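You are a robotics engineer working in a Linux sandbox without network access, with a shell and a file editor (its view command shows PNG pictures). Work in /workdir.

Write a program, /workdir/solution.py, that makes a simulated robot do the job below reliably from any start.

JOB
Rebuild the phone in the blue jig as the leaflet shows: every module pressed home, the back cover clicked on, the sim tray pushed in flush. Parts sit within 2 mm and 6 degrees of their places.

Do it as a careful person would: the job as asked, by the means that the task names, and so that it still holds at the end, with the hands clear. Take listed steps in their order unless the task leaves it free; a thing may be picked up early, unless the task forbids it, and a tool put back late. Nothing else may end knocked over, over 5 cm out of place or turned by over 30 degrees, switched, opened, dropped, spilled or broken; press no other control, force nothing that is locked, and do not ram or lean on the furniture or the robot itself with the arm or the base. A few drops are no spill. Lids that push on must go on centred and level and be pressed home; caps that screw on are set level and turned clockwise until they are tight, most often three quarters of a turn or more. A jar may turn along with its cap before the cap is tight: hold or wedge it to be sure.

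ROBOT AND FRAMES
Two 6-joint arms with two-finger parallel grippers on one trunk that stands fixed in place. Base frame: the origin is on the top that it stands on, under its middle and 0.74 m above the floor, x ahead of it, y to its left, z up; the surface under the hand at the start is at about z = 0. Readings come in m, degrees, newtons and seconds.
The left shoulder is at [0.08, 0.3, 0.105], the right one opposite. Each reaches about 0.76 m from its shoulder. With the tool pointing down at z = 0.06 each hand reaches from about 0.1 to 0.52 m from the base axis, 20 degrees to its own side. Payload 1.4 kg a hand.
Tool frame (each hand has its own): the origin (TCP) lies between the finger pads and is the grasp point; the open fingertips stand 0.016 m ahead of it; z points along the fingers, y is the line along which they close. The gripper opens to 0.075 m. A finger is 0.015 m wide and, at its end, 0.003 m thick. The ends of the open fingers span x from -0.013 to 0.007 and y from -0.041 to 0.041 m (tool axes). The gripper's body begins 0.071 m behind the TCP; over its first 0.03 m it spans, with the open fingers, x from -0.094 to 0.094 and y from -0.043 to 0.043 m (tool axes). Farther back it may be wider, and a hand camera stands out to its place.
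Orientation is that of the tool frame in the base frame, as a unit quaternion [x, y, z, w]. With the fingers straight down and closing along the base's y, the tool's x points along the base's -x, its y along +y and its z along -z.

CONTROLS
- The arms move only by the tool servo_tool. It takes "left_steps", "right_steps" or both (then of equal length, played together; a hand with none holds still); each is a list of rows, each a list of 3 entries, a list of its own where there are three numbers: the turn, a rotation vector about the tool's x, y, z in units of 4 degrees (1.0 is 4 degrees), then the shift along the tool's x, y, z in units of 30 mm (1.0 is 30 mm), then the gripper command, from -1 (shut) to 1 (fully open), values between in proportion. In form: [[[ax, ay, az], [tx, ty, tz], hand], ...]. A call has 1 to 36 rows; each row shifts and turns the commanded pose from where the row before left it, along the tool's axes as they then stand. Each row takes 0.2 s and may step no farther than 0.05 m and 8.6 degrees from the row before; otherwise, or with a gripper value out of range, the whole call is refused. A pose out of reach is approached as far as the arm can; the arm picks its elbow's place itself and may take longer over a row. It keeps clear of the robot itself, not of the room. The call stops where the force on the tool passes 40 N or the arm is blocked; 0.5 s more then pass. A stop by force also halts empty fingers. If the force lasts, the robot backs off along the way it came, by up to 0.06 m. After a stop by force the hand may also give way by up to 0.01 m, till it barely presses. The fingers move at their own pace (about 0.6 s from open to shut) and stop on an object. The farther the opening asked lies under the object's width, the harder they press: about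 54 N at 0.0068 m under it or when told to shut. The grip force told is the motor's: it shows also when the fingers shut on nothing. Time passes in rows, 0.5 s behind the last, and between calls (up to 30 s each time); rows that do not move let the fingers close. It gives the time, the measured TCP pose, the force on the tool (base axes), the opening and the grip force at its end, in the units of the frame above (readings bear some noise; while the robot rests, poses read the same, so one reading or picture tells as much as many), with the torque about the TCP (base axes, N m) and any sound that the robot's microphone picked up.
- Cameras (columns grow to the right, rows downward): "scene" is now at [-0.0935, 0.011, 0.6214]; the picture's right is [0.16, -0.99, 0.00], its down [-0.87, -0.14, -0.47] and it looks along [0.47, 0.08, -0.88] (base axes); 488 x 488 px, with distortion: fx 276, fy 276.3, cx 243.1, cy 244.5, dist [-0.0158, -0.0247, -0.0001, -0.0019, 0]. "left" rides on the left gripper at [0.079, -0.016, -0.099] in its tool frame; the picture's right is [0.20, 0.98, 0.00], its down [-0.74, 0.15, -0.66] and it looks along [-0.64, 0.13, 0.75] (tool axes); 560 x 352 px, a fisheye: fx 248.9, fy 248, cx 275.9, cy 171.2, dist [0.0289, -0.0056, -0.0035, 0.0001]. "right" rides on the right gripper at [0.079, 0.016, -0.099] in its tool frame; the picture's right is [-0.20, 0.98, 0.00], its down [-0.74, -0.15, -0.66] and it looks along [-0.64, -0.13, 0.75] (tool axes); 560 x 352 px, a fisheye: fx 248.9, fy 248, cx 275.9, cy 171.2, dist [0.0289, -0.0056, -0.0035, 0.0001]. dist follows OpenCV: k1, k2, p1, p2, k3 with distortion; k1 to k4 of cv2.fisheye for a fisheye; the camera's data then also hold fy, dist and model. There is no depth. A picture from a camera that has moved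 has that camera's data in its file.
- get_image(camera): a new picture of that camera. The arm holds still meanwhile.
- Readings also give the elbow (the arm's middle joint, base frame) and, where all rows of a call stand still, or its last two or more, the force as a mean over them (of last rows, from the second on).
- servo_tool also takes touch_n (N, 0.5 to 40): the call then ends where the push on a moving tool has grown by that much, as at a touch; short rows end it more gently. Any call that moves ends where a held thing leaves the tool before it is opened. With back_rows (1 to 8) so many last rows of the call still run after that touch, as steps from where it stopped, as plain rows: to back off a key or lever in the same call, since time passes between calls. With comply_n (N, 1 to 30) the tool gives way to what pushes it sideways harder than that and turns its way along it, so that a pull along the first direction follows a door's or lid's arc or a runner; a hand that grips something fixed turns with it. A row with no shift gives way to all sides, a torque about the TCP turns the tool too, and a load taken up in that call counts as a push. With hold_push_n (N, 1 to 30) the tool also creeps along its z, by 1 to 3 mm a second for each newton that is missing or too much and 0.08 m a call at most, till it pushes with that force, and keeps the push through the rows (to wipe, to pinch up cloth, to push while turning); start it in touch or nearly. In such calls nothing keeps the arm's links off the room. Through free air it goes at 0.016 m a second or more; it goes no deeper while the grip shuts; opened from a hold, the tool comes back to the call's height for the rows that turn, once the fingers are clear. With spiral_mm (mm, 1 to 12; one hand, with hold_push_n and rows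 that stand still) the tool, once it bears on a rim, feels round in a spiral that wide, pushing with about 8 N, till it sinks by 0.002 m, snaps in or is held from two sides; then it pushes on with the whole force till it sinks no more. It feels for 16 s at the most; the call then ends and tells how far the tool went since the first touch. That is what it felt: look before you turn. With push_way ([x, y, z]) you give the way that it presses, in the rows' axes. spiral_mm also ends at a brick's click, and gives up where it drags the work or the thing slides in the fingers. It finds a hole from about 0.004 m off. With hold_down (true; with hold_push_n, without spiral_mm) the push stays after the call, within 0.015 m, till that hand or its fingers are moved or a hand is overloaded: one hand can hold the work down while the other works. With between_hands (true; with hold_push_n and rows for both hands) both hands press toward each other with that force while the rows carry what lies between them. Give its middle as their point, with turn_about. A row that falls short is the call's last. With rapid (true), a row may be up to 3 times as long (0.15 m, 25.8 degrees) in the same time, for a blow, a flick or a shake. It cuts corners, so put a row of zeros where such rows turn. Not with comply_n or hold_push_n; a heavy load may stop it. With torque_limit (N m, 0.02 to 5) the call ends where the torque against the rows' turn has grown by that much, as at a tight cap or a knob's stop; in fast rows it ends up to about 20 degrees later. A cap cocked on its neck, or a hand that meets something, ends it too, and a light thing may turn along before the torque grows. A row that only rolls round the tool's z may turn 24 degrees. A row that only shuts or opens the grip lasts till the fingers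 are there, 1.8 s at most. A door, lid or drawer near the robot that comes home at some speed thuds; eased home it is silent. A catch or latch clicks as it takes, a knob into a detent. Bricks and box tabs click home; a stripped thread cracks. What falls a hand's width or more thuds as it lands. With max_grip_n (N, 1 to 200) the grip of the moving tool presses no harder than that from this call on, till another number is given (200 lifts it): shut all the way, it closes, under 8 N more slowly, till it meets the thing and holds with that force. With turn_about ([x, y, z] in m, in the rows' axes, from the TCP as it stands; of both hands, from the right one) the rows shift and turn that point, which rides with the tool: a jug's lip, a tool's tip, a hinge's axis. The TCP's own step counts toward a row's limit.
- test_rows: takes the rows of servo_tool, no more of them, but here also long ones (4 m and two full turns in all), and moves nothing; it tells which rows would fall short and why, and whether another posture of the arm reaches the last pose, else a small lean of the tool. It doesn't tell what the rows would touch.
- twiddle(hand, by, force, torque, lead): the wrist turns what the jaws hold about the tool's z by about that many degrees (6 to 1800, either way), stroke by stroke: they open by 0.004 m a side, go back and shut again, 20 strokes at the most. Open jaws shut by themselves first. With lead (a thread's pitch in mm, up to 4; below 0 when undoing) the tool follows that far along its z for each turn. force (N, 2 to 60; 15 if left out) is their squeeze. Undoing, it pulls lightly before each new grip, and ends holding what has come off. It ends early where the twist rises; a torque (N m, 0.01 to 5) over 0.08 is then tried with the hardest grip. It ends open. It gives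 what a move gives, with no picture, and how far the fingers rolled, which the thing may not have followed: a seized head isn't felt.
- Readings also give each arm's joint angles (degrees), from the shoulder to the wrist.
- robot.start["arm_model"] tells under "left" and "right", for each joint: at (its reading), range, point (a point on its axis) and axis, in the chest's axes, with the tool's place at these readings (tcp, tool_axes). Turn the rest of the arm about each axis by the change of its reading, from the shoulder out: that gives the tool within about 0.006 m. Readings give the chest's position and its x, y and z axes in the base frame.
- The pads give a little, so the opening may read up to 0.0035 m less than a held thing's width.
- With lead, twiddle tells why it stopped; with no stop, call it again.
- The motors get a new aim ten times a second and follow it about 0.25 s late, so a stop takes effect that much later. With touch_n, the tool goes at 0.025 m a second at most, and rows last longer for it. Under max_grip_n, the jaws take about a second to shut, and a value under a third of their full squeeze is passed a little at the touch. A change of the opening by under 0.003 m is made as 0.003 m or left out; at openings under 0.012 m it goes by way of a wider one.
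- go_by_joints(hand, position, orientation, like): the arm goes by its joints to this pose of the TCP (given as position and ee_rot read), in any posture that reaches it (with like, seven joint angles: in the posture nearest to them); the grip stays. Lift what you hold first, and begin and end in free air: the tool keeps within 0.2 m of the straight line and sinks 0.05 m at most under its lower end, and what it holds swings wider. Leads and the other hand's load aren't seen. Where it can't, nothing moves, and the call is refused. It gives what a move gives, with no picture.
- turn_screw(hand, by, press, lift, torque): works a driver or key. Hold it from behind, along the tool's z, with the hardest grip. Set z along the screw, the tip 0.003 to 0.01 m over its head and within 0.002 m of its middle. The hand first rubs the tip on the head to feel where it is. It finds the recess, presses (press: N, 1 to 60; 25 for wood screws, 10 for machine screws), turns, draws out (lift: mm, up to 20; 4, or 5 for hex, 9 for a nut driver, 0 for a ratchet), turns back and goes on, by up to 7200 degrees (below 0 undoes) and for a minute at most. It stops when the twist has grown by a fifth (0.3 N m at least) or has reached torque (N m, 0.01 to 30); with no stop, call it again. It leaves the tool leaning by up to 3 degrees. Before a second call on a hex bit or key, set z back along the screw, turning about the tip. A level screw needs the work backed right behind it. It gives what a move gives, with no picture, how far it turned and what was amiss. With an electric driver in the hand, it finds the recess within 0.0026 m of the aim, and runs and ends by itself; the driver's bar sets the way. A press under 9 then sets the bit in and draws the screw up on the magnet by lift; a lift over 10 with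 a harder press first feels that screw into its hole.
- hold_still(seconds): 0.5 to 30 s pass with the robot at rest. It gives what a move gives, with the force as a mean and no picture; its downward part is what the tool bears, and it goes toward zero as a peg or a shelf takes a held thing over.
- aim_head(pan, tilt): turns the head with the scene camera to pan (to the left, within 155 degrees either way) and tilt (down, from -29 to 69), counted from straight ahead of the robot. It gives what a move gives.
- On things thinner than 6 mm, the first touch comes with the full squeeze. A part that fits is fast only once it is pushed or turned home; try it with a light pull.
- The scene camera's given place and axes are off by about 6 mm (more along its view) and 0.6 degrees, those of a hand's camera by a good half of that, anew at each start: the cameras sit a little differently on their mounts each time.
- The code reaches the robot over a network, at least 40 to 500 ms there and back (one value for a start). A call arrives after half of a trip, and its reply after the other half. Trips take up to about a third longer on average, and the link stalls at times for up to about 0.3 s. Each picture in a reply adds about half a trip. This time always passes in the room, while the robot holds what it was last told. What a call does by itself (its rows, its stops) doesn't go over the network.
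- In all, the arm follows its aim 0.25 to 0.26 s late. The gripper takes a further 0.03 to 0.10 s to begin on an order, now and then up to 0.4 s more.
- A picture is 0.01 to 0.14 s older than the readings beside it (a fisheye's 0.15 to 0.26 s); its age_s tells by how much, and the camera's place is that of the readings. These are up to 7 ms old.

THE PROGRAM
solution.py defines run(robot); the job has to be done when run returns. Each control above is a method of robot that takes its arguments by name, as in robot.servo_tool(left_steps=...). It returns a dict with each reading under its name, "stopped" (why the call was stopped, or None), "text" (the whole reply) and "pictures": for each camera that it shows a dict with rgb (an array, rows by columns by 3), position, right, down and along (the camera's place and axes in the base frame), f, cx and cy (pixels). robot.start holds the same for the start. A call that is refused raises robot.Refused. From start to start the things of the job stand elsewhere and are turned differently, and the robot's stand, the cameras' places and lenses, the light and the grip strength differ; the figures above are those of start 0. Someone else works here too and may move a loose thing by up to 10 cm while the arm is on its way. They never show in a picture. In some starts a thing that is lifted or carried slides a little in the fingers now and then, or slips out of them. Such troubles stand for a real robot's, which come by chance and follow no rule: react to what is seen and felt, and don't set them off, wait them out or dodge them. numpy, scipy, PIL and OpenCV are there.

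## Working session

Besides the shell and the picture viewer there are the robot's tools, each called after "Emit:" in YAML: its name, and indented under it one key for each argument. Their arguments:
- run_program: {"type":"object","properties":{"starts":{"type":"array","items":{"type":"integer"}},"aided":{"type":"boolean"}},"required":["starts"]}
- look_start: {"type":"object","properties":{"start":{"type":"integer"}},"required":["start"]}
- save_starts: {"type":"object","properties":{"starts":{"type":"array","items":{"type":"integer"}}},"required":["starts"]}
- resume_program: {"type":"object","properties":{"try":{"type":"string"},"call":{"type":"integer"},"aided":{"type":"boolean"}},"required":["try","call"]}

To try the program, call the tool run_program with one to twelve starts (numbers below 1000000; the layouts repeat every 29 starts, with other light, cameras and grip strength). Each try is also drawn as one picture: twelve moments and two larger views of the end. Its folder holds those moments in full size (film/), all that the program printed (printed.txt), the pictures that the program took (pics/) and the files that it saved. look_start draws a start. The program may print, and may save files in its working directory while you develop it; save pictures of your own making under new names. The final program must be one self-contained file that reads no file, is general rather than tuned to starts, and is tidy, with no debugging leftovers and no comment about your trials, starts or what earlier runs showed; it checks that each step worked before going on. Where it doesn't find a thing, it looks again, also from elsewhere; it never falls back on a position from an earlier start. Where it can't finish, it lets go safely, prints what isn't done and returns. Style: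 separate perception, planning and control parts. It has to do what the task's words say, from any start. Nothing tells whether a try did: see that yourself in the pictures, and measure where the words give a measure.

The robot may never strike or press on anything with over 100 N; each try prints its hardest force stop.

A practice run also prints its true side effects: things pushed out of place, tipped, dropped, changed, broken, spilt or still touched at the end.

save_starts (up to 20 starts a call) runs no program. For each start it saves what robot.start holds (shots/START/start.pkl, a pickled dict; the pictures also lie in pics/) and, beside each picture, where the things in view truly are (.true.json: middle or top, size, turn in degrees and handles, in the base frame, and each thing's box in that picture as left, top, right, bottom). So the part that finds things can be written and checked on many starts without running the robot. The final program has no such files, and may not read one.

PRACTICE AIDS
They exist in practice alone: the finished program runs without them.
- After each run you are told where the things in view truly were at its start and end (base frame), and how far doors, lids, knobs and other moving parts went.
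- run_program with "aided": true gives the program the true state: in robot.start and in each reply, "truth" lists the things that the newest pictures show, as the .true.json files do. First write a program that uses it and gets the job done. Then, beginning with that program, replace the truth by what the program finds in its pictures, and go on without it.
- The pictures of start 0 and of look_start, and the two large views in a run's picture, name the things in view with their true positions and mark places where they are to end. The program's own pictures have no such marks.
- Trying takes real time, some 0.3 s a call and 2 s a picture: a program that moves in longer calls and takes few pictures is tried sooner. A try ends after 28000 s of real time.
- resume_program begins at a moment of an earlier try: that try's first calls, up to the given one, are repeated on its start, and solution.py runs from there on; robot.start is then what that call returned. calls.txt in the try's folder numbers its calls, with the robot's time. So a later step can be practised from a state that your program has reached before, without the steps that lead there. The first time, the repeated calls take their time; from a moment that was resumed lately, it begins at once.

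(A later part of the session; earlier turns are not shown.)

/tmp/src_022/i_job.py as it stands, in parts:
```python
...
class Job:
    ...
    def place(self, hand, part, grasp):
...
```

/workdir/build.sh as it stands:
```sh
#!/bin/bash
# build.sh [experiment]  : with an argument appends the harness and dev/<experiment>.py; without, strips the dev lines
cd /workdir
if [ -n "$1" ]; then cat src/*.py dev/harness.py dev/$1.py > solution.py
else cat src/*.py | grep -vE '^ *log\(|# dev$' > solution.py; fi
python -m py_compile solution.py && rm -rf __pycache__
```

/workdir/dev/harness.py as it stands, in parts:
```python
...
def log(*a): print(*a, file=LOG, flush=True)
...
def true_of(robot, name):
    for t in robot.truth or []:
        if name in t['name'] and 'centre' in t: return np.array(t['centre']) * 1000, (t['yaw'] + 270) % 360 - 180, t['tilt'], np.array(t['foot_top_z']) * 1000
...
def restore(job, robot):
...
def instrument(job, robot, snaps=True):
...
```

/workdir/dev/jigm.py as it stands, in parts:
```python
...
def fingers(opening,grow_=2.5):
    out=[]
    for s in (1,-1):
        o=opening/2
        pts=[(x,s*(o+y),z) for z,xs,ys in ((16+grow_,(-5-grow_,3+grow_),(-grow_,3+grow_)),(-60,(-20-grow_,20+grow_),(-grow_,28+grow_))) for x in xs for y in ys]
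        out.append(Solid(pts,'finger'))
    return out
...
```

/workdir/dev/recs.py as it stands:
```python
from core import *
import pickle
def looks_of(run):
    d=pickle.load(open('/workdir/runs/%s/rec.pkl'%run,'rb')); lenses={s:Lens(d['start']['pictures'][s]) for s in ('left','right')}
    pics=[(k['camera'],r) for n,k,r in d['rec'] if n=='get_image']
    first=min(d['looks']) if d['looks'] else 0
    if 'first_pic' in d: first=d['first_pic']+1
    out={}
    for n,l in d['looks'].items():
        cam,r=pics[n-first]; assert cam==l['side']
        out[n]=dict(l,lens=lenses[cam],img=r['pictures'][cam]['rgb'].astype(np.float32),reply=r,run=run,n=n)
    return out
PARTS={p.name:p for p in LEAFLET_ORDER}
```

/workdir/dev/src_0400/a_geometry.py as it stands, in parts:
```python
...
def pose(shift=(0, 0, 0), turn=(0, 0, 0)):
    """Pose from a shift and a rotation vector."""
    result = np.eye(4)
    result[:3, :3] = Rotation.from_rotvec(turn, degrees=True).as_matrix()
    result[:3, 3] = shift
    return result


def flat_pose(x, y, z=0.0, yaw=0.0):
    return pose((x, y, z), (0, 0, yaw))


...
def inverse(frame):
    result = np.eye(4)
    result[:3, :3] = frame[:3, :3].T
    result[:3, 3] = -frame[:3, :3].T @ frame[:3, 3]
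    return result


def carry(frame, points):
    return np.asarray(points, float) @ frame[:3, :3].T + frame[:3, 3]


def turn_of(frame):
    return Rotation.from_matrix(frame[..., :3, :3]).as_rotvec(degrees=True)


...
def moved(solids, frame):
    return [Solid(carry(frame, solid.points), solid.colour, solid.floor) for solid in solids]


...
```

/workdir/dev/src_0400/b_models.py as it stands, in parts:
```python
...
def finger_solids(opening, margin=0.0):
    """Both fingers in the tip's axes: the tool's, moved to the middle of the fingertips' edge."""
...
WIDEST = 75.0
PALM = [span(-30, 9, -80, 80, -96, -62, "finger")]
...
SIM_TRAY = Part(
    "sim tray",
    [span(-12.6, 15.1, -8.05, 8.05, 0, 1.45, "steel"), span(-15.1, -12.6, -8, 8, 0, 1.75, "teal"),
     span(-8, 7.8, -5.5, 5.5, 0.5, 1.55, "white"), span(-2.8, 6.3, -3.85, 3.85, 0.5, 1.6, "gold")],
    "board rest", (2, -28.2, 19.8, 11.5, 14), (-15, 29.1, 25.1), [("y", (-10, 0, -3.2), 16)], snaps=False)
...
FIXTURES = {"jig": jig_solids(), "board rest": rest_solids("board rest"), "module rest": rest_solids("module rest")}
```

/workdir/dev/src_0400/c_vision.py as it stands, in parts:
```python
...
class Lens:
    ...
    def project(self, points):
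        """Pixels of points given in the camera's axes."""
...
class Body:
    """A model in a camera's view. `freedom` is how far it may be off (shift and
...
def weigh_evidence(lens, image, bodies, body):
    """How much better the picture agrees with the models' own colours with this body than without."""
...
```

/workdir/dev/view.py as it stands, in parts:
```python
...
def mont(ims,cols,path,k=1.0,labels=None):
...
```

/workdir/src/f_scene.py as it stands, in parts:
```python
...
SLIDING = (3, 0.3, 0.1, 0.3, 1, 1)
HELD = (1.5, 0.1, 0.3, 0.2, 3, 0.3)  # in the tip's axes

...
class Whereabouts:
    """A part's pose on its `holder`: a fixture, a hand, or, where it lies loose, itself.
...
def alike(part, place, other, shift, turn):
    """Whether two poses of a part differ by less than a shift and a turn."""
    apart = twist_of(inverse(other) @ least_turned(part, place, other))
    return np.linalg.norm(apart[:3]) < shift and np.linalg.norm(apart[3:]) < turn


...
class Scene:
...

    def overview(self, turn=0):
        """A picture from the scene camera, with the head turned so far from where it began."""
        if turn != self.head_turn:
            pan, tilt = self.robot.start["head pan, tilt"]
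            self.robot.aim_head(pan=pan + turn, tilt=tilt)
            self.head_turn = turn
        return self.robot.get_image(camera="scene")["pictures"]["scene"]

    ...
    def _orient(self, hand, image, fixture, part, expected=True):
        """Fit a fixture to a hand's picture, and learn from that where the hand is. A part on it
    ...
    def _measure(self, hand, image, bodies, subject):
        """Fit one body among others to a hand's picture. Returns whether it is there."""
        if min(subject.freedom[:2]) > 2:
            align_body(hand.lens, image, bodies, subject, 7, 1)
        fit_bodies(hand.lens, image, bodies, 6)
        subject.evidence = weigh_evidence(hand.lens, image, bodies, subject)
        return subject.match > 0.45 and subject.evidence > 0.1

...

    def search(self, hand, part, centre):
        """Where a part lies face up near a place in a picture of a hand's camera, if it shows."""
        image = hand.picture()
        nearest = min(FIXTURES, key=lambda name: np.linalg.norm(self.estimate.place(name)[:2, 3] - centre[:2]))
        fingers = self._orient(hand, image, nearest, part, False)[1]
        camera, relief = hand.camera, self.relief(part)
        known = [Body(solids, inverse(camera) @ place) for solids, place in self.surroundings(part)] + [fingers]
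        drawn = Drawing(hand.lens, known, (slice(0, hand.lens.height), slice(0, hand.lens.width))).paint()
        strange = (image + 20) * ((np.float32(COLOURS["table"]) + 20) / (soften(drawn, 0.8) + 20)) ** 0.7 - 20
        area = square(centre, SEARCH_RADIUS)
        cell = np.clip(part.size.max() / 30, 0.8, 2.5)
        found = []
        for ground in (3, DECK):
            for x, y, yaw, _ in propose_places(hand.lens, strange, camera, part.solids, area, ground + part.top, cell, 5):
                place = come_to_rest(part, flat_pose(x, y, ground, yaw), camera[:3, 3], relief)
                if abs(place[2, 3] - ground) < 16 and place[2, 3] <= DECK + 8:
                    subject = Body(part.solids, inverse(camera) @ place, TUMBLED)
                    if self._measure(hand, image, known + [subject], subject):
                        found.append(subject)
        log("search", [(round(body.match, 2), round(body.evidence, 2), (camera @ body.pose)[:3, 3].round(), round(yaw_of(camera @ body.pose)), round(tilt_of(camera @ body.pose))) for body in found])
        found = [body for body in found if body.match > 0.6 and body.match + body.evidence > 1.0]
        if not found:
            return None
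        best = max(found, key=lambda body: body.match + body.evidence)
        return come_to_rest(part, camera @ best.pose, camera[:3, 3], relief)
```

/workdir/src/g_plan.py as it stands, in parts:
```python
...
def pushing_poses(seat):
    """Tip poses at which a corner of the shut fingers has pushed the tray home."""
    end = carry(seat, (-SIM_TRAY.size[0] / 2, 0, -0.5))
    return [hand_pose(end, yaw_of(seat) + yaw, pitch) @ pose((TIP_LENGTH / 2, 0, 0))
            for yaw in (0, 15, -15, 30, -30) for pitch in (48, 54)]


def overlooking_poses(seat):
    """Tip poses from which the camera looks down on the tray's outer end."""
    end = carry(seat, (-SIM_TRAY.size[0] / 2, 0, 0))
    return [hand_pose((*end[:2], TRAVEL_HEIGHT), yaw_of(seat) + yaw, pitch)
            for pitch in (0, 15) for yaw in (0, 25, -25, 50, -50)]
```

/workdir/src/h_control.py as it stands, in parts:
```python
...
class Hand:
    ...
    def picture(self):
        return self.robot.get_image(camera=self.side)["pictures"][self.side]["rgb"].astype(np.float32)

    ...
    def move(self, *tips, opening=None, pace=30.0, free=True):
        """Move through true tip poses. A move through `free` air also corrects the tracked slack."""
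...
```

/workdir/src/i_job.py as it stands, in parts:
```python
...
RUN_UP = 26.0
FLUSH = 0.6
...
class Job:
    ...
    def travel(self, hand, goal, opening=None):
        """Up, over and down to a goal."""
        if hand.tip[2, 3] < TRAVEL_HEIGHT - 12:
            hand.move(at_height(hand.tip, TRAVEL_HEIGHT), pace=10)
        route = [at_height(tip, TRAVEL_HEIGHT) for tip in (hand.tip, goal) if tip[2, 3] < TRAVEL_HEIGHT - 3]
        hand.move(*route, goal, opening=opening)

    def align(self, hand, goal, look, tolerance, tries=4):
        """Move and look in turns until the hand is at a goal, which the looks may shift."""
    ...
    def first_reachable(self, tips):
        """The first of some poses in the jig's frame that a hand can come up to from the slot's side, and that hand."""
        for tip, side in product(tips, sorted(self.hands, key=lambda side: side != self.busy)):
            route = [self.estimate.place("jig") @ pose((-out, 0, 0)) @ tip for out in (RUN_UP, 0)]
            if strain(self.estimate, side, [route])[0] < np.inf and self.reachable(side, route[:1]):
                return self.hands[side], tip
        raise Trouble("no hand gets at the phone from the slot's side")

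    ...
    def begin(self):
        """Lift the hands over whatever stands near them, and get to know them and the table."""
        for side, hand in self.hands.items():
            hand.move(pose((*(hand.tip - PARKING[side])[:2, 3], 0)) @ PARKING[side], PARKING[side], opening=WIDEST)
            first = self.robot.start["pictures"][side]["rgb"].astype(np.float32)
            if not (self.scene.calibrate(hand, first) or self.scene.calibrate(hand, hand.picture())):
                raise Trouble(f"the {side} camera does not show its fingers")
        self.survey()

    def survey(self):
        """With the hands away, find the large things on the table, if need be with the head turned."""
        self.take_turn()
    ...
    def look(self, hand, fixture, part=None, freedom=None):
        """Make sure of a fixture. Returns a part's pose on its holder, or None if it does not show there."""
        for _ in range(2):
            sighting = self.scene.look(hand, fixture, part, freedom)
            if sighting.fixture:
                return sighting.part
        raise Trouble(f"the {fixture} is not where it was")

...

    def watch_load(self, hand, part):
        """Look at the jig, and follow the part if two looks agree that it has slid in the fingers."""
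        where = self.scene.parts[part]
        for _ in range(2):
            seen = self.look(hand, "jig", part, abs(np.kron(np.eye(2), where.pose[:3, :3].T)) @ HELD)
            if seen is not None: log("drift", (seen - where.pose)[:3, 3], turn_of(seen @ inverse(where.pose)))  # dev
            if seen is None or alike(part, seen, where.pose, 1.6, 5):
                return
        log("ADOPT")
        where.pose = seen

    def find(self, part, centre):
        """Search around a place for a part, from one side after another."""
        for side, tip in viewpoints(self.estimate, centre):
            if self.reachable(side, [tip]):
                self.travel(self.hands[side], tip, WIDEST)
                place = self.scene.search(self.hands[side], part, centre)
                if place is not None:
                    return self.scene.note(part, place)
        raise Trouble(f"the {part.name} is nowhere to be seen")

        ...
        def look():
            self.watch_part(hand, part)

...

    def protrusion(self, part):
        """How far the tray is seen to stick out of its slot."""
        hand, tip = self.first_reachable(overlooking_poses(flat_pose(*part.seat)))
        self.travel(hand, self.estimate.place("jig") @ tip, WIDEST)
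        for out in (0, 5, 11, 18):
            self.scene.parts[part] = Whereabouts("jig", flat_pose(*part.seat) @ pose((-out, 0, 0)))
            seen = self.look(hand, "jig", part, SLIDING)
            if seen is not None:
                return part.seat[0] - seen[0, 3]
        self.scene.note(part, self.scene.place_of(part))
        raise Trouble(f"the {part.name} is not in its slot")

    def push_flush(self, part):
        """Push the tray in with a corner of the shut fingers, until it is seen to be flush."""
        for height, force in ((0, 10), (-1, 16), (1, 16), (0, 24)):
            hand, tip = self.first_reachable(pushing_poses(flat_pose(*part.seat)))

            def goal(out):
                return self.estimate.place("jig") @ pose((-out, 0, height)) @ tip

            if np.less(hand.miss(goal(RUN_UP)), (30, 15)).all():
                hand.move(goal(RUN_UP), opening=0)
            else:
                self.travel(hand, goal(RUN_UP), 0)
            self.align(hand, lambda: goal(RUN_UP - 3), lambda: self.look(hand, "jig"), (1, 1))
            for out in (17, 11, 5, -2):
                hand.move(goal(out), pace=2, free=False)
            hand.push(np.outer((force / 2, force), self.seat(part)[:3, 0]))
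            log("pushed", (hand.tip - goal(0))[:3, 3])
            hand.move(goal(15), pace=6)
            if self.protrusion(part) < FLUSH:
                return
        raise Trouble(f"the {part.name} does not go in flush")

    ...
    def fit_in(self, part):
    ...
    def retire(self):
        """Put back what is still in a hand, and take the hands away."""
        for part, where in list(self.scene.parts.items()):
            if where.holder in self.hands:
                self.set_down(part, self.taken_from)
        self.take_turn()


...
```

View /workdir/pics/a.png

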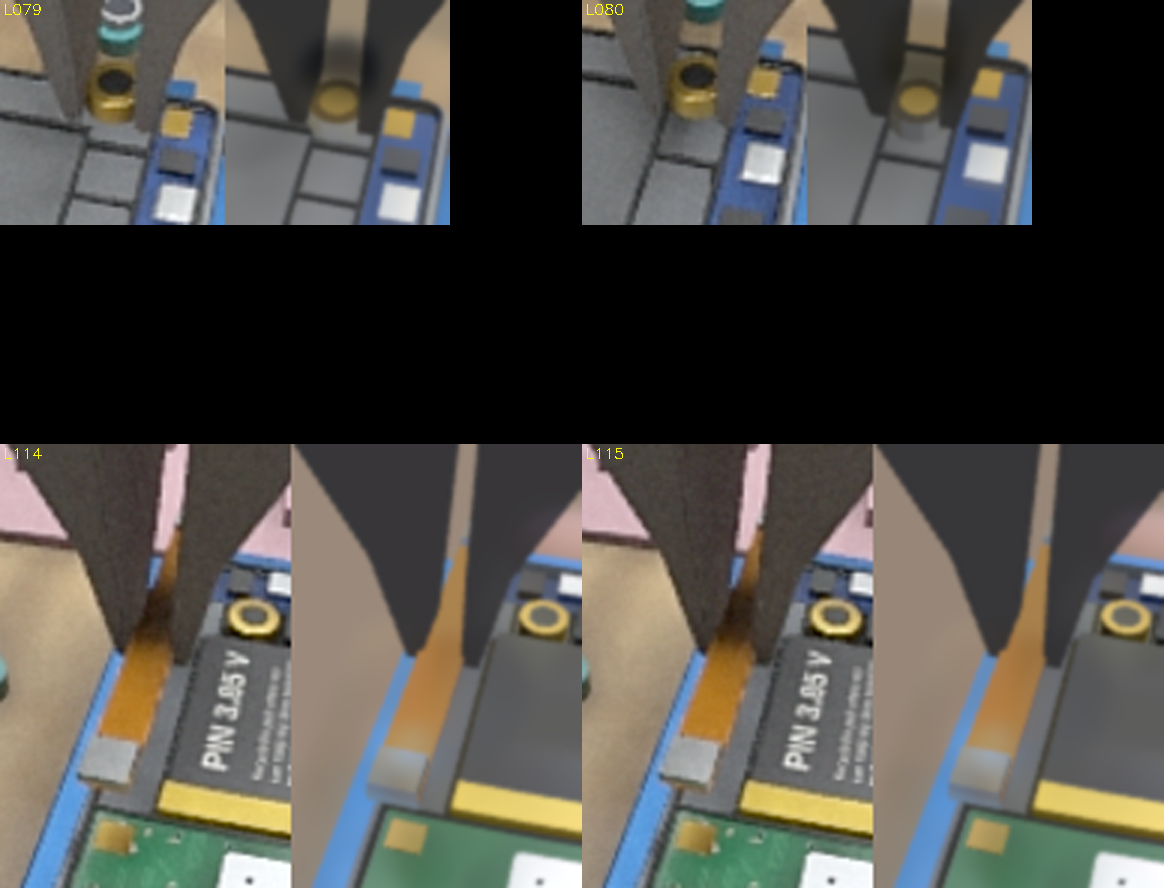

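```bash
cd /workdir && awk '/== @[0-9]+ pick vibration/{f=1} /== @[0-9]+ fit_in loud/{f=0} f' runs/024_start36/log.txt | grep -v "picture" | cut -c1-190; cat dev/t31.py; cd dev; python t31.py 024_start36
```

```text
== @321 pick vibration motor left yaw 0 pitch 5 cost 10.4 wall 668
   #322 servo left rows 10  t=351.4 F=[-2.2, 1.5, 0.1] op=22.1 gf=0.2 
L76 mod m0.87 s3.6 jump [ 1.  -0.3 -2.9] tip [13.7 -1.8 48.2] | m0.88 e0.70 px481 rel [ 0.4  0.1  0.  -0.   0.   1.2] TRUE [369. -35.  17.] 4 tilt 0
   #324 servo left rows 2  t=353.0 F=[1.6, -1.6, 0.6] op=22.1 gf=0.0 
L77 mod m0.84 s3.1 jump [-0.2 -0.2 -0.6] tip [15.7 -3.3 27.4] | m0.88 e0.80 px575 rel [ 0.4 -0.1  0.  -0.  -0.  -1.5] TRUE [369. -35.  17.] 4 tilt 0
   #326 servo left rows 3  t=354.6 F=[1.7, -1.5, 1.1] op=22.1 gf=0.1 
   #327 servo left rows 2  t=355.8 F=[-5.7, 5.2, -1.5] op=22.1 gf=0.1 
   #328 servo left rows 2  t=356.7 F=[-1.4, 1.0, -0.5] op=22.1 gf=0.1 
   #329 servo left rows 2  t=357.7 F=[-0.2, 0.5, -0.8] op=22.1 gf=0.1 
   #330 servo left rows 2  t=358.7 F=[-1.5, 0.6, 0.3] op=22.1 gf=0.0 
L78 mod m0.83 s0.5 jump [-0.1  0.2  0.1] tip [13.8 -1.7 17.6] | m0.82 e0.82 px604 rel [ 0.5 -0.1  0.  -0.   0.   2.9] TRUE [369. -35.  17.] 4 tilt 0
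   #332 servo left rows 4 {'max_grip_n': 15.0} t=361.4 F=[-0.6, 0.6, 0.1] op=10.4 gf=25.2 
held off [-0.21  0.   -0.98 -0.   -0.07 -0.  ]
   #333 servo left rows 3  t=362.6 F=[-1.1, 0.5, -0.5] op=10.4 gf=24.9 
== @333 lay_in vibration motor wall 692
   #334 servo left rows 4  t=364.0 F=[-1.0, 1.1, 0.7] op=10.4 gf=25.1 
   #335 servo left rows 7  t=366.0 F=[0.7, -1.8, 0.5] op=10.4 gf=25.0 
L79 jig m0.88 s1.8 jump [-0.2 -0.1 -0.1] tip [  8.  -44.2  47.7] | m0.63 e-0.47 px240 rel [ 0.9 -0.5 18.2 -0.2  0.3 -0.3] TRUE [327.  76.  49.] 0 tilt 0
   #337 servo left rows 2  t=367.7 F=[1.2, -0.2, -0.5] op=10.4 gf=24.7 
   #338 servo left rows 2  t=368.7 F=[0.1, 0.5, -0.1] op=10.4 gf=25.4 
   #339 servo left rows 2  t=369.8 F=[1.3, -1.4, -0.3] op=10.4 gf=25.3 
L80 jig m0.87 s0.9 jump [-0.3 -0.2  0.1] tip [  6.8 -44.1  37.4] | m0.42 e-0.38 px269 rel [-1.6 -0.4  7.6  0.  -0.2 -0. ] TRUE [326.  76.  39.] 0 tilt 1
drop 2.3856307335616536 hover 7.5
   #341 servo left rows 2  t=371.4 F=[-1.0, 1.3, -0.2] op=10.4 gf=25.1 
   #342 servo left rows 2  t=372.4 F=[0.1, -0.1, 0.1] op=10.4 gf=25.5 
   #343 servo left rows 2  t=373.4 F=[-0.7, 1.3, -0.6] op=10.4 gf=24.9 
   #344 servo left rows 2  t=374.4 F=[-0.7, 0.1, -0.6] op=10.4 gf=24.9 
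   #345 servo left rows 2  t=375.4 F=[-1.3, 1.5, -0.3] op=10.4 gf=25.3 
   #346 servo left rows 2  t=376.4 F=[0.0, 0.1, 0.0] op=10.4 gf=25.3 
   #347 servo left rows 2  t=377.3 F=[-0.9, 1.6, -0.6] op=10.4 gf=25.2 
   #348 servo left rows 2  t=378.3 F=[0.5, -1.3, -0.4] op=10.4 gf=24.9 
L81 jig m0.87 s0.4 jump [-0.  -0.  -0.1] tip [  7.  -44.7  32.7] | m0.32 e-0.43 px231 rel [-0.2 -1.   2.9 -0.2 -3.1 -0. ] TRUE [326.  75.  34.] 0 tilt 0
   #350 servo left rows 2  t=380.0 F=[0.1, -0.8, 0.5] op=10.4 gf=25.2 
   #351 servo left rows 2  t=381.0 F=[0.5, -0.2, -0.9] op=10.4 gf=25.3 
   #352 servo left rows 2  t=382.0 F=[4.1, -1.5, 0.6] op=10.4 gf=25.0 
   #353 servo left rows 2  t=383.0 F=[1.9, -0.6, 0.4] op=10.4 gf=24.6 
   #354 servo left rows 2  t=383.9 F=[1.4, -0.4, -0.3] op=10.4 gf=25.4 
   #355 servo left rows 2  t=384.9 F=[0.2, 0.0, -0.2] op=10.4 gf=24.4 
   #356 servo left rows 2  t=385.9 F=[-1.8, -0.2, -0.5] op=10.4 gf=24.7 
L82 jig m0.87 s0.5 jump [ 0.3 -0.   0. ] tip [  6.5 -43.6  32. ] | m0.37 e-0.36 px213 rel [-0.3  0.1  2.2  0.1 -2.3 -0.1] TRUE [325.  76.  33.] 0 tilt 1
release [-0.05  0.06 -0.  ]
   #358 servo left rows 1  t=387.4 F=[-0.8, 0.3, -0.7] op=15.4 gf=0.0 
   #359 servo left rows 4  t=388.8 F=[0.3, 0.1, -0.3] op=15.4 gf=0.1 
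L83 jig m0.88 s0.7 jump [-0.2  0.2  0. ] tip [  6.9 -43.6  44.2] | m0.91 e0.69 px463 rel [-0.1  0.2  0.3  0.7 -2.   6.1] TRUE [324.  76.  28.] 0 tilt 0
== @360 press vibration motor left yaw 0 pitch 5 cost 10.4 wall 742
   #361 servo left rows 2  t=390.5 F=[3.9, -2.2, -0.1] op=0.0 gf=17.3 
   #362 servo left rows 2  t=391.5 F=[0.1, -0.1, 0.6] op=0.0 gf=16.8 
   #363 servo left rows 2  t=392.4 F=[-0.2, -0.3, 0.1] op=0.0 gf=16.5 
L84 jig m0.87 s0.8 jump [-0.   0.1 -0.2] tip [ 11.2 -43.4  36.5]
   #365 servo left rows 4  t=394.6 F=[1.5, -1.2, 2.9] op=0.0 gf=17.0 
touch [-0.01  0.27 -0.25]
   #366 servo left rows 18  t=398.8 F=[-2.2, 0.9, 7.0] op=0.0 gf=16.3 
   #367 servo left rows 5  t=400.4 F=[3.1, -1.9, 1.8] op=0.0 gf=17.4 
   #368 servo left rows 3  t=401.6 F=[1.1, 0.7, 11.8] op=0.0 gf=16.8 
   #369 servo left rows 3  t=402.8 F=[1.2, 0.7, 20.3] op=0.0 gf=16.6 
   #370 servo left rows 5  t=404.3 F=[0.5, -0.3, 3.2] op=0.0 gf=16.4 
after [ 0.35  0.07 -0.82] False
   #371 servo left rows 3  t=405.5 F=[1.2, 0.5, -1.0] op=0.0 gf=16.7 
   #372 servo left rows 1  t=406.5 F=[-0.3, 0.0, -0.8] op=19.9 gf=0.0 
L85 jig m0.88 s0.5 jump [ 0.1 -0.  -0. ] tip [ 11.6 -43.2  46.7] | m0.88 e0.64 px500 rel [-0.2 -0.2  0.1 -0.1 -1.   0.1] TRUE [324.  76.  28.] 0 tilt 0
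   #374 servo left rows 1  t=408.0 F=[-0.7, 0.1, 0.0] op=19.9 gf=0.1 
L86 jig m0.88 s0.2 jump [ 0. -0.  0.] tip [ 11.6 -43.2  46.7] | m0.88 e0.66 px500 rel [-0.3 -0.2  0.3  0.6 -1.3  1.8] TRUE [324.  76.  28.] 0 tilt 0
RESULT vibration motor (array([324.,  76.,  28.]), 0.0, 0, array([25., 31.])) (array([318., 120.,  26.]), 0.0, 0, array([22., 30.]))
from recs import *
import sys
def tr(truth,name):
    for t in truth or []:
        if name in t['name'] and 'centre' in t: return np.array(t['centre'])*1000
for run in sys.argv[1:]:
    L=looks_of(run); out={}
    fr=[tr(l['truth'],'phone frame') for l in L.values()]; fr=np.median([f for f in fr if f is not None],0)
    for n,l in sorted(L.items()):
        if l['fixture']!='jig' or not l['part'] or l['subject'] is None: continue
        w=l['parts'][l['part']]
        if w['holder'] not in ('left','right'): continue
        t=tr(l['truth'],l['part'])
        if t is None: continue
        P=PARTS[l['part']]; mid=(0,0,P.size[2]/2)
        geo=carry(inverse(l['place'])@l['tip']@w['pose'],mid); mea=carry(inverse(l['anchor'])@l['subject'],mid)
        t=t-(fr[0],fr[1],0)
        out.setdefault(l['part'],[]).append(np.r_[geo-t,mea-t])
    print(run)
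    for p,v in out.items():
        v=np.array(v); print('  %-16s n%2d geo %s meas %s sd %s'%(p,len(v),v.mean(0)[:3].round(1),v.mean(0)[3:].round(1),v.std(0)[3:].round(1)))
024_start36
  port board       n 7 geo [-1.2 -0.6 -0.1] meas [-0.8 -0.6  0.8] sd [0.7 0.5 0.4]
  main board       n 3 geo [-0.4  0.2 -0.1] meas [-0.   0.2 -0. ] sd [0.1 0.1 0.6]
  radio shield     n 3 geo [0.1 0.2 0.7] meas [0.2 0.2 0.7] sd [0.3 0.3 0.2]
  shield plate     n 3 geo [-0.4  0.3  1.4] meas [-0.   0.2  1.4] sd [0.3 0.  0.1]
  earpiece         n 5 geo [0.4 0.3 0.4] meas [0.3 0.3 0.6] sd [0.2 0.3 0.4]
  small camera     n 3 geo [ 0.   0.8 -0.3] meas [ 0.8  0.9 -0.2] sd [0.2 0.3 0.2]
  large camera     n 4 geo [0.2 0.7 0. ] meas [ 0.9  0.7 -0. ] sd [0.2 0.3 0.3]
  vibration motor  n 4 geo [-1.1  0.1 -2.5] meas [-2.   0.1 -2.6] sd [0.8 0.2 0.3]
  loudspeaker      n 5 geo [-0.2  0.1  0.7] meas [-0.4  0.1  1.1] sd [0.2 0.2 0.2]
  battery          n 3 geo [ 0.3  0.5 -0.2] meas [ 0.2  0.2 -0.1] sd [0.1 0.1 0.4]
  link strip       n 6 geo [ 0.1  1.  -1.3] meas [ 0.1  1.8 -0.7] sd [0.2 0.4 0.2]
  back cover       n 4 geo [-0.3  0.4  1.2] meas [-0.5  0.   0.3] sd [0.4 0.2 0.6]
  sim tray         n 4 geo [-2.6  0.2  0.8] meas [-1.9  0.3  1.2] sd [0.3 0.2 0.2]
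```

```bash
cd /workdir && python - <<'EOF'
def sub(path, old, new):
    s = open(path).read(); assert s.count(old) == 1, (path, old, s.count(old)); open(path, 'w').write(s.replace(old, new))
s = open('src/i_job.py').read()
a, b = s.index('    def watch_load'), s.index('    def find(')
s = s[:a] + '''    def watch_load(self, hand, part):
        """Look at the jig, and follow the held part if it has slid in the fingers."""
        seen = self.look(hand, "jig", part, abs(np.kron(np.eye(2), self.scene.parts[part].pose[:3, :3].T)) @ HELD)
        if seen is not None:
            self.scene.follow_slide(part, seen, inverse(hand.mount)[:3, 3])

''' + s[b:]
open('src/i_job.py', 'w').write(s)
sub('src/f_scene.py', '''    def overview(self''', '''    def follow_slide(self, part, seen, eye):
        """Take in a held part's measured pose if it has clearly slid. Only the shift across the line of sight shows."""
        where = self.parts[part]
        ray = (where.pose[:3, 3] - eye) * (1, 0, 1)
        log("drift", (seen - where.pose)[:3, 3], turn_of(seen @ inverse(where.pose)))
        seen = pose(ray * (ray @ (where.pose - seen)[:3, 3]) / (ray @ ray)) @ seen
        if not alike(part, seen, where.pose, 1.6, 8):
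            log("ADOPT", (seen - where.pose)[:3, 3])
            where.pose = seen

    def overview(self''')
sub('src/f_scene.py', 'HELD = (1.5, 0.1, 0.3, 0.2, 3, 0.3)', 'HELD = (2.5, 0.1, 0.5, 0.2, 3, 0.3)')
sub('src/f_scene.py', 'if min(subject.freedom[:2]) > 2:', 'if max(subject.freedom[:2]) > 2:')
sub('src/i_job.py', '''        self.survey()
        if hand is None:
''', '''        self.survey()
        where = self.scene.parts[part]
        if hand is None and (part is not SIM_TRAY or where.holder != "jig" or where.astray):
''')
EOF
cat > dev/exp13.py <<'EOF'
def main(robot):
    job = Job(robot); instrument(job, robot); restore(job, robot); part = SIM_TRAY
    log('protrusion', job.protrusion(part))
    for stop in (8, 4, 2.5, 1.5):
        hand, tip = job.first_reachable(pushing_poses(flat_pose(*part.seat)))
        goal = lambda out: job.estimate.place("jig") @ pose((-out, 0, 0)) @ tip
        job.travel(hand, goal(RUN_UP), 0)
        job.align(hand, lambda: goal(RUN_UP - 3), lambda: job.look(hand, "jig"), (1, 1))
        for out in (17, 11, stop + 2, stop): hand.move(goal(out), pace=2, free=False)
        log('stop', stop, (hand.tip - goal(0))[:3, 3])
        hand.move(goal(15), pace=6)
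        try: log('protrusion', job.protrusion(part))
        except Trouble as t: log('TROUBLE', t)
    job.fit_in(part)
    job.retire()
EOF
./build.sh exp13 && echo "024_start30 572" > dev/resume.txt
```

```text
(no output)
```

Emit:
resume_program:
  try: "024_start30"
  call: 572
  aided: true

```text
start 30: the program crashed; ended at 1236 s after 221 calls; force stops 0; side effects: none; picture: runs/025_start30/film.png
truly, at the start (base frame, m): earpiece middle [0.404, 0.253, 0.017], turned -88.0 degrees; vibration motor middle [0.353, -0.192, 0.017], turned -74.0 degrees; phone battery middle [0.288, -0.184, 0.017], turned -74.0 degrees; loaded sim tray middle [0.347, 0.225, 0.015], turned -88.0 degrees; main board middle [0.299, 0.282, 0.016], turned -88.0 degrees; shield plate middle [0.29, 0.224, 0.015], turned -88.0 degrees; radio shield middle [0.406, 0.215, 0.015], turned -88.0 degrees; large camera middle [0.361, 0.29, 0.018], turned -88.0 degrees; small camera middle [0.403, 0.291, 0.018], turned -88.0 degrees; port board middle [0.307, -0.247, 0.016], turned -74.0 degrees; loudspeaker middle [0.364, -0.231, 0.017], turned -74.0 degrees; link strip middle [0.395, -0.174, 0.017], turned -74.0 degrees; back cover middle [0.416, 0.036, 0.004], turned -89.0 degrees; board rest middle [0.344, 0.253, 0.008], turned -88.0 degrees; thumb nut middle [0.418, 0.39, 0.015], turned 90.0 degrees; beeper middle [0.362, 0.394, 0.014], turned -90.0 degrees
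truly, at the end (base frame, m): back cover middle [0.318, 0.02, 0.031], turned -90.0 degrees; open phone frame middle [0.318, 0.02, 0.026], turned -90.0 degrees; module rest middle [0.339, -0.194, 0.007], turned -74.0 degrees; board rest middle [0.344, 0.253, 0.008], turned -88.0 degrees; phone leaflet middle [0.617, 0.061, 0.133], turned -85.0 degrees; yellow cloth middle [0.274, -0.721, 0.003], its own corners [[0.094, -0.567, 0.003], [0.12, -0.888, 0.003], [0.443, -0.869, 0.003], [0.417, -0.547, 0.003]], 100% lying open; coin battery middle [0.332, 0.394, 0.016], turned -90.0 degrees; beeper middle [0.362, 0.394, 0.014], turned -90.0 degrees; thumb nut middle [0.418, 0.39, 0.015], turned 90.0 degrees; socket clamp middle [0.272, 0.408, 0.016], turned -90.0 degrees
Trouble with the sim tray: the sim tray is not in its slot
Trouble with the sim tray: the sim tray is nowhere to be seen
Trouble with the sim tray: the sim tray is not where it was
Trouble with the sim tray: the sim tray is nowhere to be seen
Trouble with the sim tray: the sim tray is nowhere to be seen
Trouble with the sim tray: the sim tray is nowhere to be seen
Traceback (most recent call last):
  File "solution.py", line 1837, in run
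    try: main(robot)
         ~~~~^^^^^^^
  File "solution.py", line 1889, in main
    job.fit_in(part)
    ~~~~~~~~~~^^^^^^
  File "solution.py", line 1873, in wrapped
    log('== @%d' % robot.n, _n, *[getattr(x, 'name', None) or (x.side + ' yaw %.0f pitch %.0f' % (yaw_of(x.pose @ pose(turn=(0, 180, 0))), -np.degrees(np.arcsin(x.pose[2, 0]))) + ' cost %.1f' % x.cost if isinstance(x, Grasp) else '') for x in a], 'wall %.0f' % (time.time() - T0)); return _f(*a, **k)
                                                                                                                                                                                                                                                                                                 ~~^^^^^^^^^
  File "solution.py", line 1764, in fit_in
    raise Trouble(f"the {part.name} is still not in after {ATTEMPTS} attempts")
<run_path>.Trouble: the sim tray is still not in after 6 attempts
```

```bash
cd /workdir && grep -E "^L|^stop|^prot|TROUBLE|pushed|search" runs/025_start30/log.txt | cut -c1-200 | head -60
```

```text
L140 jig m0.79 s3.3 jump [ 0.8 -0.2 -0.5] tip [-28.   28.4  51.7] | m0.00 e0.00 px0 rel [ 2.6  0.   0.  -0.   0.  -0. ] TRUE [288.  49.  25.] 0 tilt 2
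L141 jig m0.84 s1.5 jump [ 0.1  0.1 -0.1] tip [-27.9  28.5  51.7] | m0.46 e0.20 px290 rel [-4.7  0.  -0.  -0.  -0.2 -0.5] TRUE [288.  49.  25.] 0 tilt 2
protrusion 4.65817626896191
L142 jig m0.72 s1.8 jump [-0.   0.7 -0.3] tip [-57.4  29.7  19.2]
stop 8 [-8.3   0.85 -0.95]
L143 jig m0.82 s2.7 jump [ 0.6  0.1 -0.4] tip [-30.   30.5  51.1] | m0.00 e0.00 px0 rel [ 1.1  0.   0.   0.   0.  -0.1] TRUE [295.  49.  25.] 0 tilt 0
L144 jig m0.83 s1.3 jump [ 0.1  0.1 -0.1] tip [-29.9  30.6  51. ] | m0.57 e0.01 px241 rel [-3.5 -0.1 -0.   0.  -0.1  0.1] TRUE [295.  49.  25.] 0 tilt 0
L145 jig m0.83 s1.2 jump [ 0.1  0.  -0. ] tip [-29.8  30.6  51. ] | m0.91 e0.44 px439 rel [-8.3 -0.   0.   0.   0.   0.3] TRUE [295.  49.  25.] 0 tilt 0
protrusion 8.32027476292636
L146 jig m0.72 s1.5 jump [-0.1  0.6 -0.2] tip [-57.3  29.4  19.6]
stop 4 [-3.87  0.87  0.62]
L147 jig m0.83 s1.9 jump [ 0.5  0.1 -0.2] tip [-29.1  29.8  51.3] | m0.92 e0.45 px194 rel [-2.7 -0.3 -0.   0.  -0.2  0.2] TRUE [300.  48.  25.] 0 tilt 0
protrusion 2.6728134116028315
L148 jig m0.72 s1.8 jump [-0.1  0.6 -0.3] tip [-57.8  29.3  19.3]
stop 2.5 [-2.52  0.06  1.15]
L149 jig m0.84 s1.9 jump [ 0.4 -0.  -0.3] tip [-29.4  29.8  51.8] | m0.00 e0.00 px0 rel [ 0.2  0.   0.   0.   0.  -0.1] TRUE [302.  48.  25.] 0 tilt 0
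L150 jig m0.84 s1.6 jump [ 0.1  0.1 -0.1] tip [-29.3  29.9  51.7] | m0.93 e0.36 px179 rel [-2.4 -0.1  0.   0.  -0.   0.1] TRUE [302.  48.  25.] 0 tilt 0
protrusion 2.368041962378598
L151 jig m0.72 s2.9 jump [ 0.5  0.8 -0.4] tip [-56.7  29.9  19.9]
stop 1.5 [-1.6   1.02  0.18]
L152 jig m0.83 s1.8 jump [ 0.4  0.1 -0.2] tip [-30.1  29.   50.9] | m0.00 e0.00 px0 rel [ 0.4  0.   0.   0.   0.  -0.1] TRUE [302.  48.  25.] 0 tilt 0
L153 jig m0.83 s1.0 jump [ 0.1  0.1 -0. ] tip [-30.   29.1  50.9] | m0.94 e0.47 px146 rel [-1.9 -0.   0.   0.   0.1 -0. ] TRUE [302.  48.  25.] 0 tilt 0
protrusion 1.8916873181721598
L154 jig m0.72 s1.7 jump [-0.3  0.4 -0.5] tip [-58.   29.9  19.7]
L155 jig m0.72 s1.7 jump [-0.1 -0.3  0. ] tip [-57.1  28.6  20.2]
pushed [-0.94 -0.41 -0.9 ]
L156 jig m0.83 s2.0 jump [ 0.2 -0.2 -0.4] tip [-29.7  30.1  52.1] | m0.00 e0.00 px0 rel [ 0.8  0.   0.   0.   0.  -0.1] TRUE [304.  48.  25.] 0 tilt 0
L157 jig m0.84 s1.1 jump [ 0.1  0.  -0.1] tip [-29.7  30.2  52.1] | m0.85 e-0.05 px138 rel [-1.8 -0.   0.   0.   0.1 -0.6] TRUE [304.  48.  25.] 0 tilt 0
L158 jig m0.83 s0.8 jump [ 0.  0. -0.] tip [-29.6  30.2  52.1] | m0.75 e-0.48 px432 rel [-8.3  0.   0.  -0.  -0.1  0.1] TRUE [304.  48.  25.] 0 tilt 0
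L159 jig m0.84 s1.0 jump [ 0.  0. -0.] tip [-29.6  30.2  52. ] | m0.56 e-0.38 px884 rel [-18.3  -0.2   0.    0.   -0.7  -0.3] TRUE [304.  48.  25.] 0 tilt 0
TROUBLE sim tray the sim tray is not in its slot
search []
search []
search []
search []
search []
search []
search []
TROUBLE sim tray the sim tray is nowhere to be seen
search []
search [(0.95, 0.13, array([304., -19.,  36.]), 0, 5)]
L171 jig m0.74 s2.9 jump [-0.9 -0.4 -0.1] tip [-30.1 -43.8  52.9] | m0.86 e-0.33 px984 rel [ -6.3 -72.4  10.6  -0.6   1.5  -2.5] TRUE [304.  48.  25.] 0 tilt 0
TROUBLE sim tray the sim tray is not where it was
search []
search []
search []
search []
search [(0.72, 0.23, array([337.,  53.,  36.]), -171, 25)]
search []
search []
search []
TROUBLE sim tray the sim tray is nowhere to be seen
search []
search []
search []
search []
search []
search []
search []
search []
```

```bash
cd /workdir/dev && cat > t49.py <<'EOF'
# zoom on the tray's slot in given looks
from recs import *
out=[]
for a in sys.argv[1:]:
    run,ns=a.split(':'); L=looks_of(run)
    for n in ns.split(','):
        l=L[int(n)]; c=l['lens'].project(carry(l['anchor'],(-30,29,26))).astype(int)
        im=l['img'][c[1]-22:c[1]+22,c[0]-30:c[0]+30]
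        out.append(((im.clip(0,255)/255)**0.7*255).astype(np.uint8)[::-1,::-1])
mont(out,3,'/workdir/pics/a.png',6)
EOF
python t49.py 025_start30:140,143,147,149,152,156
```

```text
(no output)
```

View /workdir/pics/a.png

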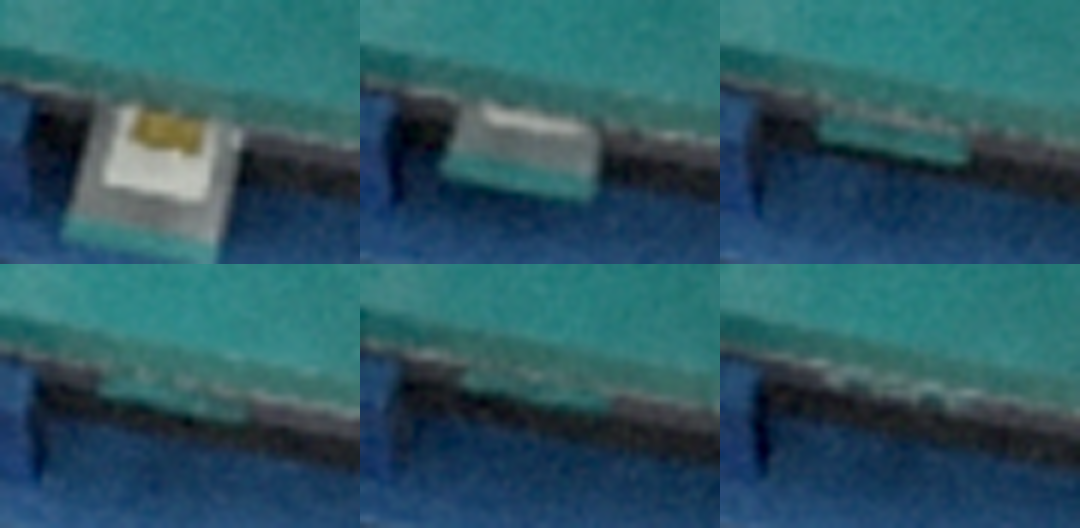

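```bash
cd /workdir && python - <<'EOF'
def sub(path, old, new):
    s = open(path).read(); assert s.count(old) == 1, (path, old, s.count(old)); open(path, 'w').write(s.replace(old, new))
s = open('src/i_job.py').read()
a, b = s.index('    def protrusion'), s.index('    def push_flush')
s = s[:a] + '''    def is_flush(self, part):
        """Look from above whether the tray still sticks out."""
        hand, tip = self.first_reachable(overlooking_poses(flat_pose(*part.seat)))
        self.travel(hand, self.estimate.place("jig") @ tip, WIDEST)
        self.look(hand, "jig")
        return self.scene.protrusion(hand, part) < FLUSH

''' + s[b:]
s = s.replace('if self.protrusion(part) < FLUSH:', 'if self.is_flush(part):')
open('src/i_job.py', 'w').write(s)
sub('src/f_scene.py', '''    def search(self''', '''    def protrusion(self, hand, part):
        """How far the tray sticks out of its slot in a picture from above, where nothing shows of a flush one."""
        image = hand.picture()
        bodies = self._orient(hand, image, "jig", part, False)
        seat = bodies[0].pose @ flat_pose(*part.seat)
        guesses = [Body(part.solids, seat @ pose((-out, 0, 0)), SLIDING) for out in (2, 7, 12, 17)]
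        found = [tray for tray in guesses if self._measure(hand, image, bodies + [tray], tray) and tray.evidence > 0.2]
        log("protrusion", [(round(tray.match, 2), round(tray.evidence, 2), round(-(inverse(seat) @ tray.pose)[0, 3], 1)) for tray in guesses])
        out = -(inverse(seat) @ max(found, key=lambda tray: tray.evidence).pose)[0, 3] if found else 0.0
        self.parts[part] = Whereabouts("jig", flat_pose(*part.seat) @ pose((-out, 0, 0)))
        return out

    def search(self''')
EOF
cat > dev/exp13.py <<'EOF'
def main(robot):
    job = Job(robot); instrument(job, robot); restore(job, robot); part = SIM_TRAY
    job.is_flush(part)
    for stop in (2.5, 1.5, 1, 0.5, 0):
        hand, tip = job.first_reachable(pushing_poses(flat_pose(*part.seat)))
        goal = lambda out: job.estimate.place("jig") @ pose((-out, 0, 0)) @ tip
        job.travel(hand, goal(RUN_UP), 0)
        job.align(hand, lambda: goal(RUN_UP - 3), lambda: job.look(hand, "jig"), (1, 1))
        for out in (17, 11, stop + 2, stop): hand.move(goal(out), pace=2, free=False)
        log('stop', stop, (hand.tip - goal(0))[:3, 3])
        hand.move(goal(15), pace=6)
        job.is_flush(part); log('TRUE', true_of(robot, part.name), true_of(robot, 'phone frame'))
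    job.fit_in(part); log('TRUE', true_of(robot, part.name), true_of(robot, 'phone frame'))
    job.retire()
EOF
./build.sh exp13 && echo "024_start39 659" > dev/resume.txt
```

```text
(no output)
```

Emit:
resume_program:
  try: "024_start39"
  call: 659
  aided: true

```text
start 39: the program ran to its end; ended at 949 s after 101 calls; force stops 0; side effects: none; picture: runs/026_start39/film.png
truly, at the start (base frame, m): earpiece middle [0.389, 0.171, 0.017], turned -103.0 degrees; vibration motor middle [0.287, -0.19, 0.017], turned -115.0 degrees; phone battery middle [0.244, -0.141, 0.017], turned -115.0 degrees; loaded sim tray middle [0.327, 0.159, 0.015], turned -103.0 degrees; main board middle [0.294, 0.226, 0.016], turned -103.0 degrees; shield plate middle [0.271, 0.172, 0.015], turned -103.0 degrees; radio shield middle [0.38, 0.134, 0.015], turned -103.0 degrees; large camera middle [0.357, 0.217, 0.018], turned -103.0 degrees; small camera middle [0.398, 0.208, 0.018], turned -103.0 degrees; port board middle [0.216, -0.201, 0.016], turned -115.0 degrees; loudspeaker middle [0.269, -0.226, 0.017], turned -115.0 degrees; link strip middle [0.331, -0.204, 0.017], turned -115.0 degrees; back cover middle [0.424, -0.008, 0.004], turned 87.0 degrees; thumb nut middle [0.418, 0.39, 0.015], turned 90.0 degrees; beeper middle [0.362, 0.394, 0.014], turned -90.0 degrees; coin battery middle [0.332, 0.394, 0.016], turned -90.0 degrees
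truly, at the end (base frame, m): back cover middle [0.318, 0.02, 0.031], turned -90.0 degrees; socket clamp middle [0.272, 0.408, 0.016], turned -90.0 degrees; coin battery middle [0.332, 0.394, 0.016], turned -90.0 degrees; chip rest middle [0.308, 0.44, 0.01], turned -90.0 degrees; beeper middle [0.362, 0.394, 0.014], turned -90.0 degrees; processor middle [0.266, 0.48, 0.017], turned -90.0 degrees; flash drive middle [0.324, 0.458, 0.016], turned -90.0 degrees; hard disk middle [0.36, 0.47, 0.056], turned 0.0 degrees; module rest middle [0.275, -0.182, 0.007], turned -115.0 degrees; board rest middle [0.331, 0.186, 0.008], turned -103.0 degrees; thumb nut middle [0.418, 0.39, 0.015], turned 90.0 degrees; thumb nut middle [0.478, 0.39, 0.015], turned 90.0 degrees; open phone frame middle [0.318, 0.02, 0.026], turned -90.0 degrees; computer test frame middle [0.333, 0.68, 0.025], turned -90.0 degrees; heat sink middle [0.488, 0.62, 0.006], turned -90.0 degrees; yellow cloth middle [0.274, -0.721, 0.003], its own corners [[0.094, -0.567, 0.003], [0.12, -0.888, 0.003], [0.443, -0.869, 0.003], [0.417, -0.547, 0.003]], 100% lying open
```

```bash
cd /workdir; grep -E "^stop|^prot|TROUBLE|pushed|search|^TRUE" runs/026_start39/log.txt | sed 's/np.float64//g' | cut -c1-200 | head -60
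```

```text
protrusion [(0.0, 0.0, (-1.0)), (0.5, -0.03, (7.5)), (0.52, 0.05, (11.8)), (0.89, 0.46, (18.8))]
stop 2.5 [-14.72   0.79   0.13]
protrusion [(0.0, 0.0, (-1.3)), (0.5, 0.14, (6.8)), (0.93, 0.66, (16.9)), (0.93, 0.65, (16.9))]
TRUE (array([286.,  48.,  25.]), 0.0, 3, array([24., 27.])) (array([318.,  20.,  26.]), 0.0, 0, array([22., 30.]))
stop 1.5 [-0.65  0.77  0.85]
protrusion [(0.0, 0.46, (1.1)), (0.87, -0.55, (4.5)), (0.87, -0.56, (8.9)), (0.42, -0.54, (17.1))]
TRUE (array([303.,  49.,  25.]), -1.0, 0, array([25., 26.])) (array([318.,  20.,  26.]), 0.0, 0, array([22., 30.]))
stop 1 [-0.76 -0.08  0.21]
protrusion [(0.0, 0.29, (1.2)), (0.93, -0.47, (4.1)), (0.86, -0.57, (8.9)), (0.44, -0.62, (16.7))]
TRUE (array([303.,  49.,  25.]), 0.0, 0, array([25., 26.])) (array([318.,  20.,  26.]), 0.0, 0, array([22., 30.]))
stop 0.5 [-0.31  0.1  -0.21]
protrusion [(0.0, 0.18, (1.2)), (0.9, -0.37, (3.9)), (0.83, -0.53, (8.9)), (0.42, -0.55, (16.8))]
TRUE (array([304.,  48.,  25.]), 0.0, 0, array([25., 26.])) (array([318.,  20.,  26.]), 0.0, 0, array([22., 30.]))
stop 0 [-0.29 -0.28  0.75]
protrusion [(0.0, 0.19, (1.2)), (0.88, -0.38, (3.9)), (0.78, -0.52, (8.9)), (0.42, -0.54, (16.9))]
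TRUE (array([304.,  48.,  25.]), 0.0, 0, array([25., 26.])) (array([318.,  20.,  26.]), 0.0, 0, array([22., 30.]))
pushed [ 0.76 -0.4  -0.79]
protrusion [(0.0, 0.17, (1.1)), (0.9, -0.39, (3.8)), (0.83, -0.53, (8.9)), (0.4, -0.54, (17.0))]
TRUE (array([304.,  48.,  25.]), 0.0, 0, array([25., 26.])) (array([318.,  20.,  26.]), 0.0, 0, array([22., 30.]))
```

```bash
cd /workdir/dev && cat > t50.py <<'EOF'
from recs import *
def tr(truth,name):
    for t in truth or []:
        if name in t['name'] and 'centre' in t: return np.array(t['centre'])*1000
outs=[0.5,1,1.5,2,2.5,3,4,5,6,7,8,10,12,14,16,17,18]
print(np.array(outs))
for run in sys.argv[1:]:
    last=None
    for n,l in sorted(looks_of(run).items()):
        if l['fixture']!='jig' or not 45<(inverse(l['place'])@l['tip'])[2,3]<55 or l['call']-(last or -9)<6: continue
        last=l['call']
        if n>160 and '025' in run: break
        S=FIXTURES['jig']+[s for k,w in l['parts'].items() if w['holder']=='jig' and k!='sim tray' for s in moved(PARTS[k].solids,w['pose'])]
        B=[Body(S,l['anchor']),Body(finger_solids(l['opening'],0.3)+PALM,l['mount'],mask=True)]
        ev=[]
        for o in outs:
            t=Body(SIM_TRAY.solids,l['anchor']@flat_pose(*SIM_TRAY.seat)@pose((-o,0,0)))
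            ev.append(weigh_evidence(l['lens'],l['img'],B+[t],t))
        print(run,n,tr(l['truth'],'sim tray')[0],np.array(ev))
EOF
OMP_NUM_THREADS=1 python t50.py 025_start30 026_start39
```

```text
[ 0.5  1.   1.5  2.   2.5  3.   4.   5.   6.   7.   8.  10.  12.  14.  16.  17.  18. ]
025_start30 140 288.0 [-0.21 -0.29 -0.29 -0.27 -0.25 -0.13  0.08  0.21  0.19  0.17  0.19  0.26  0.3   0.49  0.67  0.56  0.4 ]
025_start30 143 295.0 [-0.02 -0.11 -0.14 -0.14 -0.15 -0.06  0.04  0.12  0.22  0.31  0.43  0.35  0.17  0.04  0.08  0.09  0.07]
025_start30 147 300.0 [-0.01  0.08  0.25  0.35  0.4   0.48  0.37  0.07 -0.14 -0.23 -0.25 -0.19 -0.24 -0.29 -0.34 -0.28 -0.22]
025_start30 149 302.0 [ 0.48  0.55  0.52  0.42  0.3   0.12 -0.26 -0.53 -0.62 -0.6  -0.49 -0.48 -0.6  -0.7  -0.63 -0.5  -0.42]
025_start30 152 302.0 [ 0.62  0.7   0.61  0.44  0.25  0.03 -0.37 -0.63 -0.63 -0.55 -0.45 -0.49 -0.65 -0.72 -0.6  -0.48 -0.4 ]
025_start30 156 304.0 [ 0.28  0.17  0.04 -0.09 -0.21 -0.32 -0.47 -0.52 -0.5  -0.49 -0.46 -0.56 -0.65 -0.69 -0.57 -0.46 -0.4 ]
026_start39 159 285.0 [-0.23 -0.26 -0.26 -0.22 -0.19 -0.11 -0.03 -0.02  0.03  0.   -0.    0.02  0.08  0.17  0.28  0.37  0.47]
026_start39 163 286.0 [-0.21 -0.27 -0.28 -0.26 -0.26 -0.19 -0.06  0.07  0.16  0.13  0.13  0.19  0.21  0.33  0.58  0.63  0.52]
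026_start39 166 303.0 [ 0.64  0.47  0.29  0.09 -0.09 -0.28 -0.48 -0.63 -0.62 -0.6  -0.56 -0.59 -0.72 -0.8  -0.66 -0.56 -0.46]
026_start39 169 303.0 [ 0.5   0.35  0.19  0.02 -0.14 -0.28 -0.44 -0.57 -0.59 -0.59 -0.56 -0.59 -0.71 -0.79 -0.68 -0.57 -0.47]
026_start39 172 304.0 [ 0.36  0.22  0.1  -0.06 -0.2  -0.3  -0.4  -0.52 -0.55 -0.57 -0.54 -0.57 -0.69 -0.76 -0.65 -0.56 -0.47]
026_start39 175 304.0 [ 0.36  0.24  0.12 -0.03 -0.17 -0.26 -0.34 -0.45 -0.5  -0.52 -0.5  -0.52 -0.63 -0.7  -0.61 -0.52 -0.43]
026_start39 179 304.0 [ 0.37  0.22  0.1  -0.05 -0.19 -0.29 -0.37 -0.48 -0.51 -0.53 -0.51 -0.55 -0.66 -0.73 -0.62 -0.53 -0.44]
```

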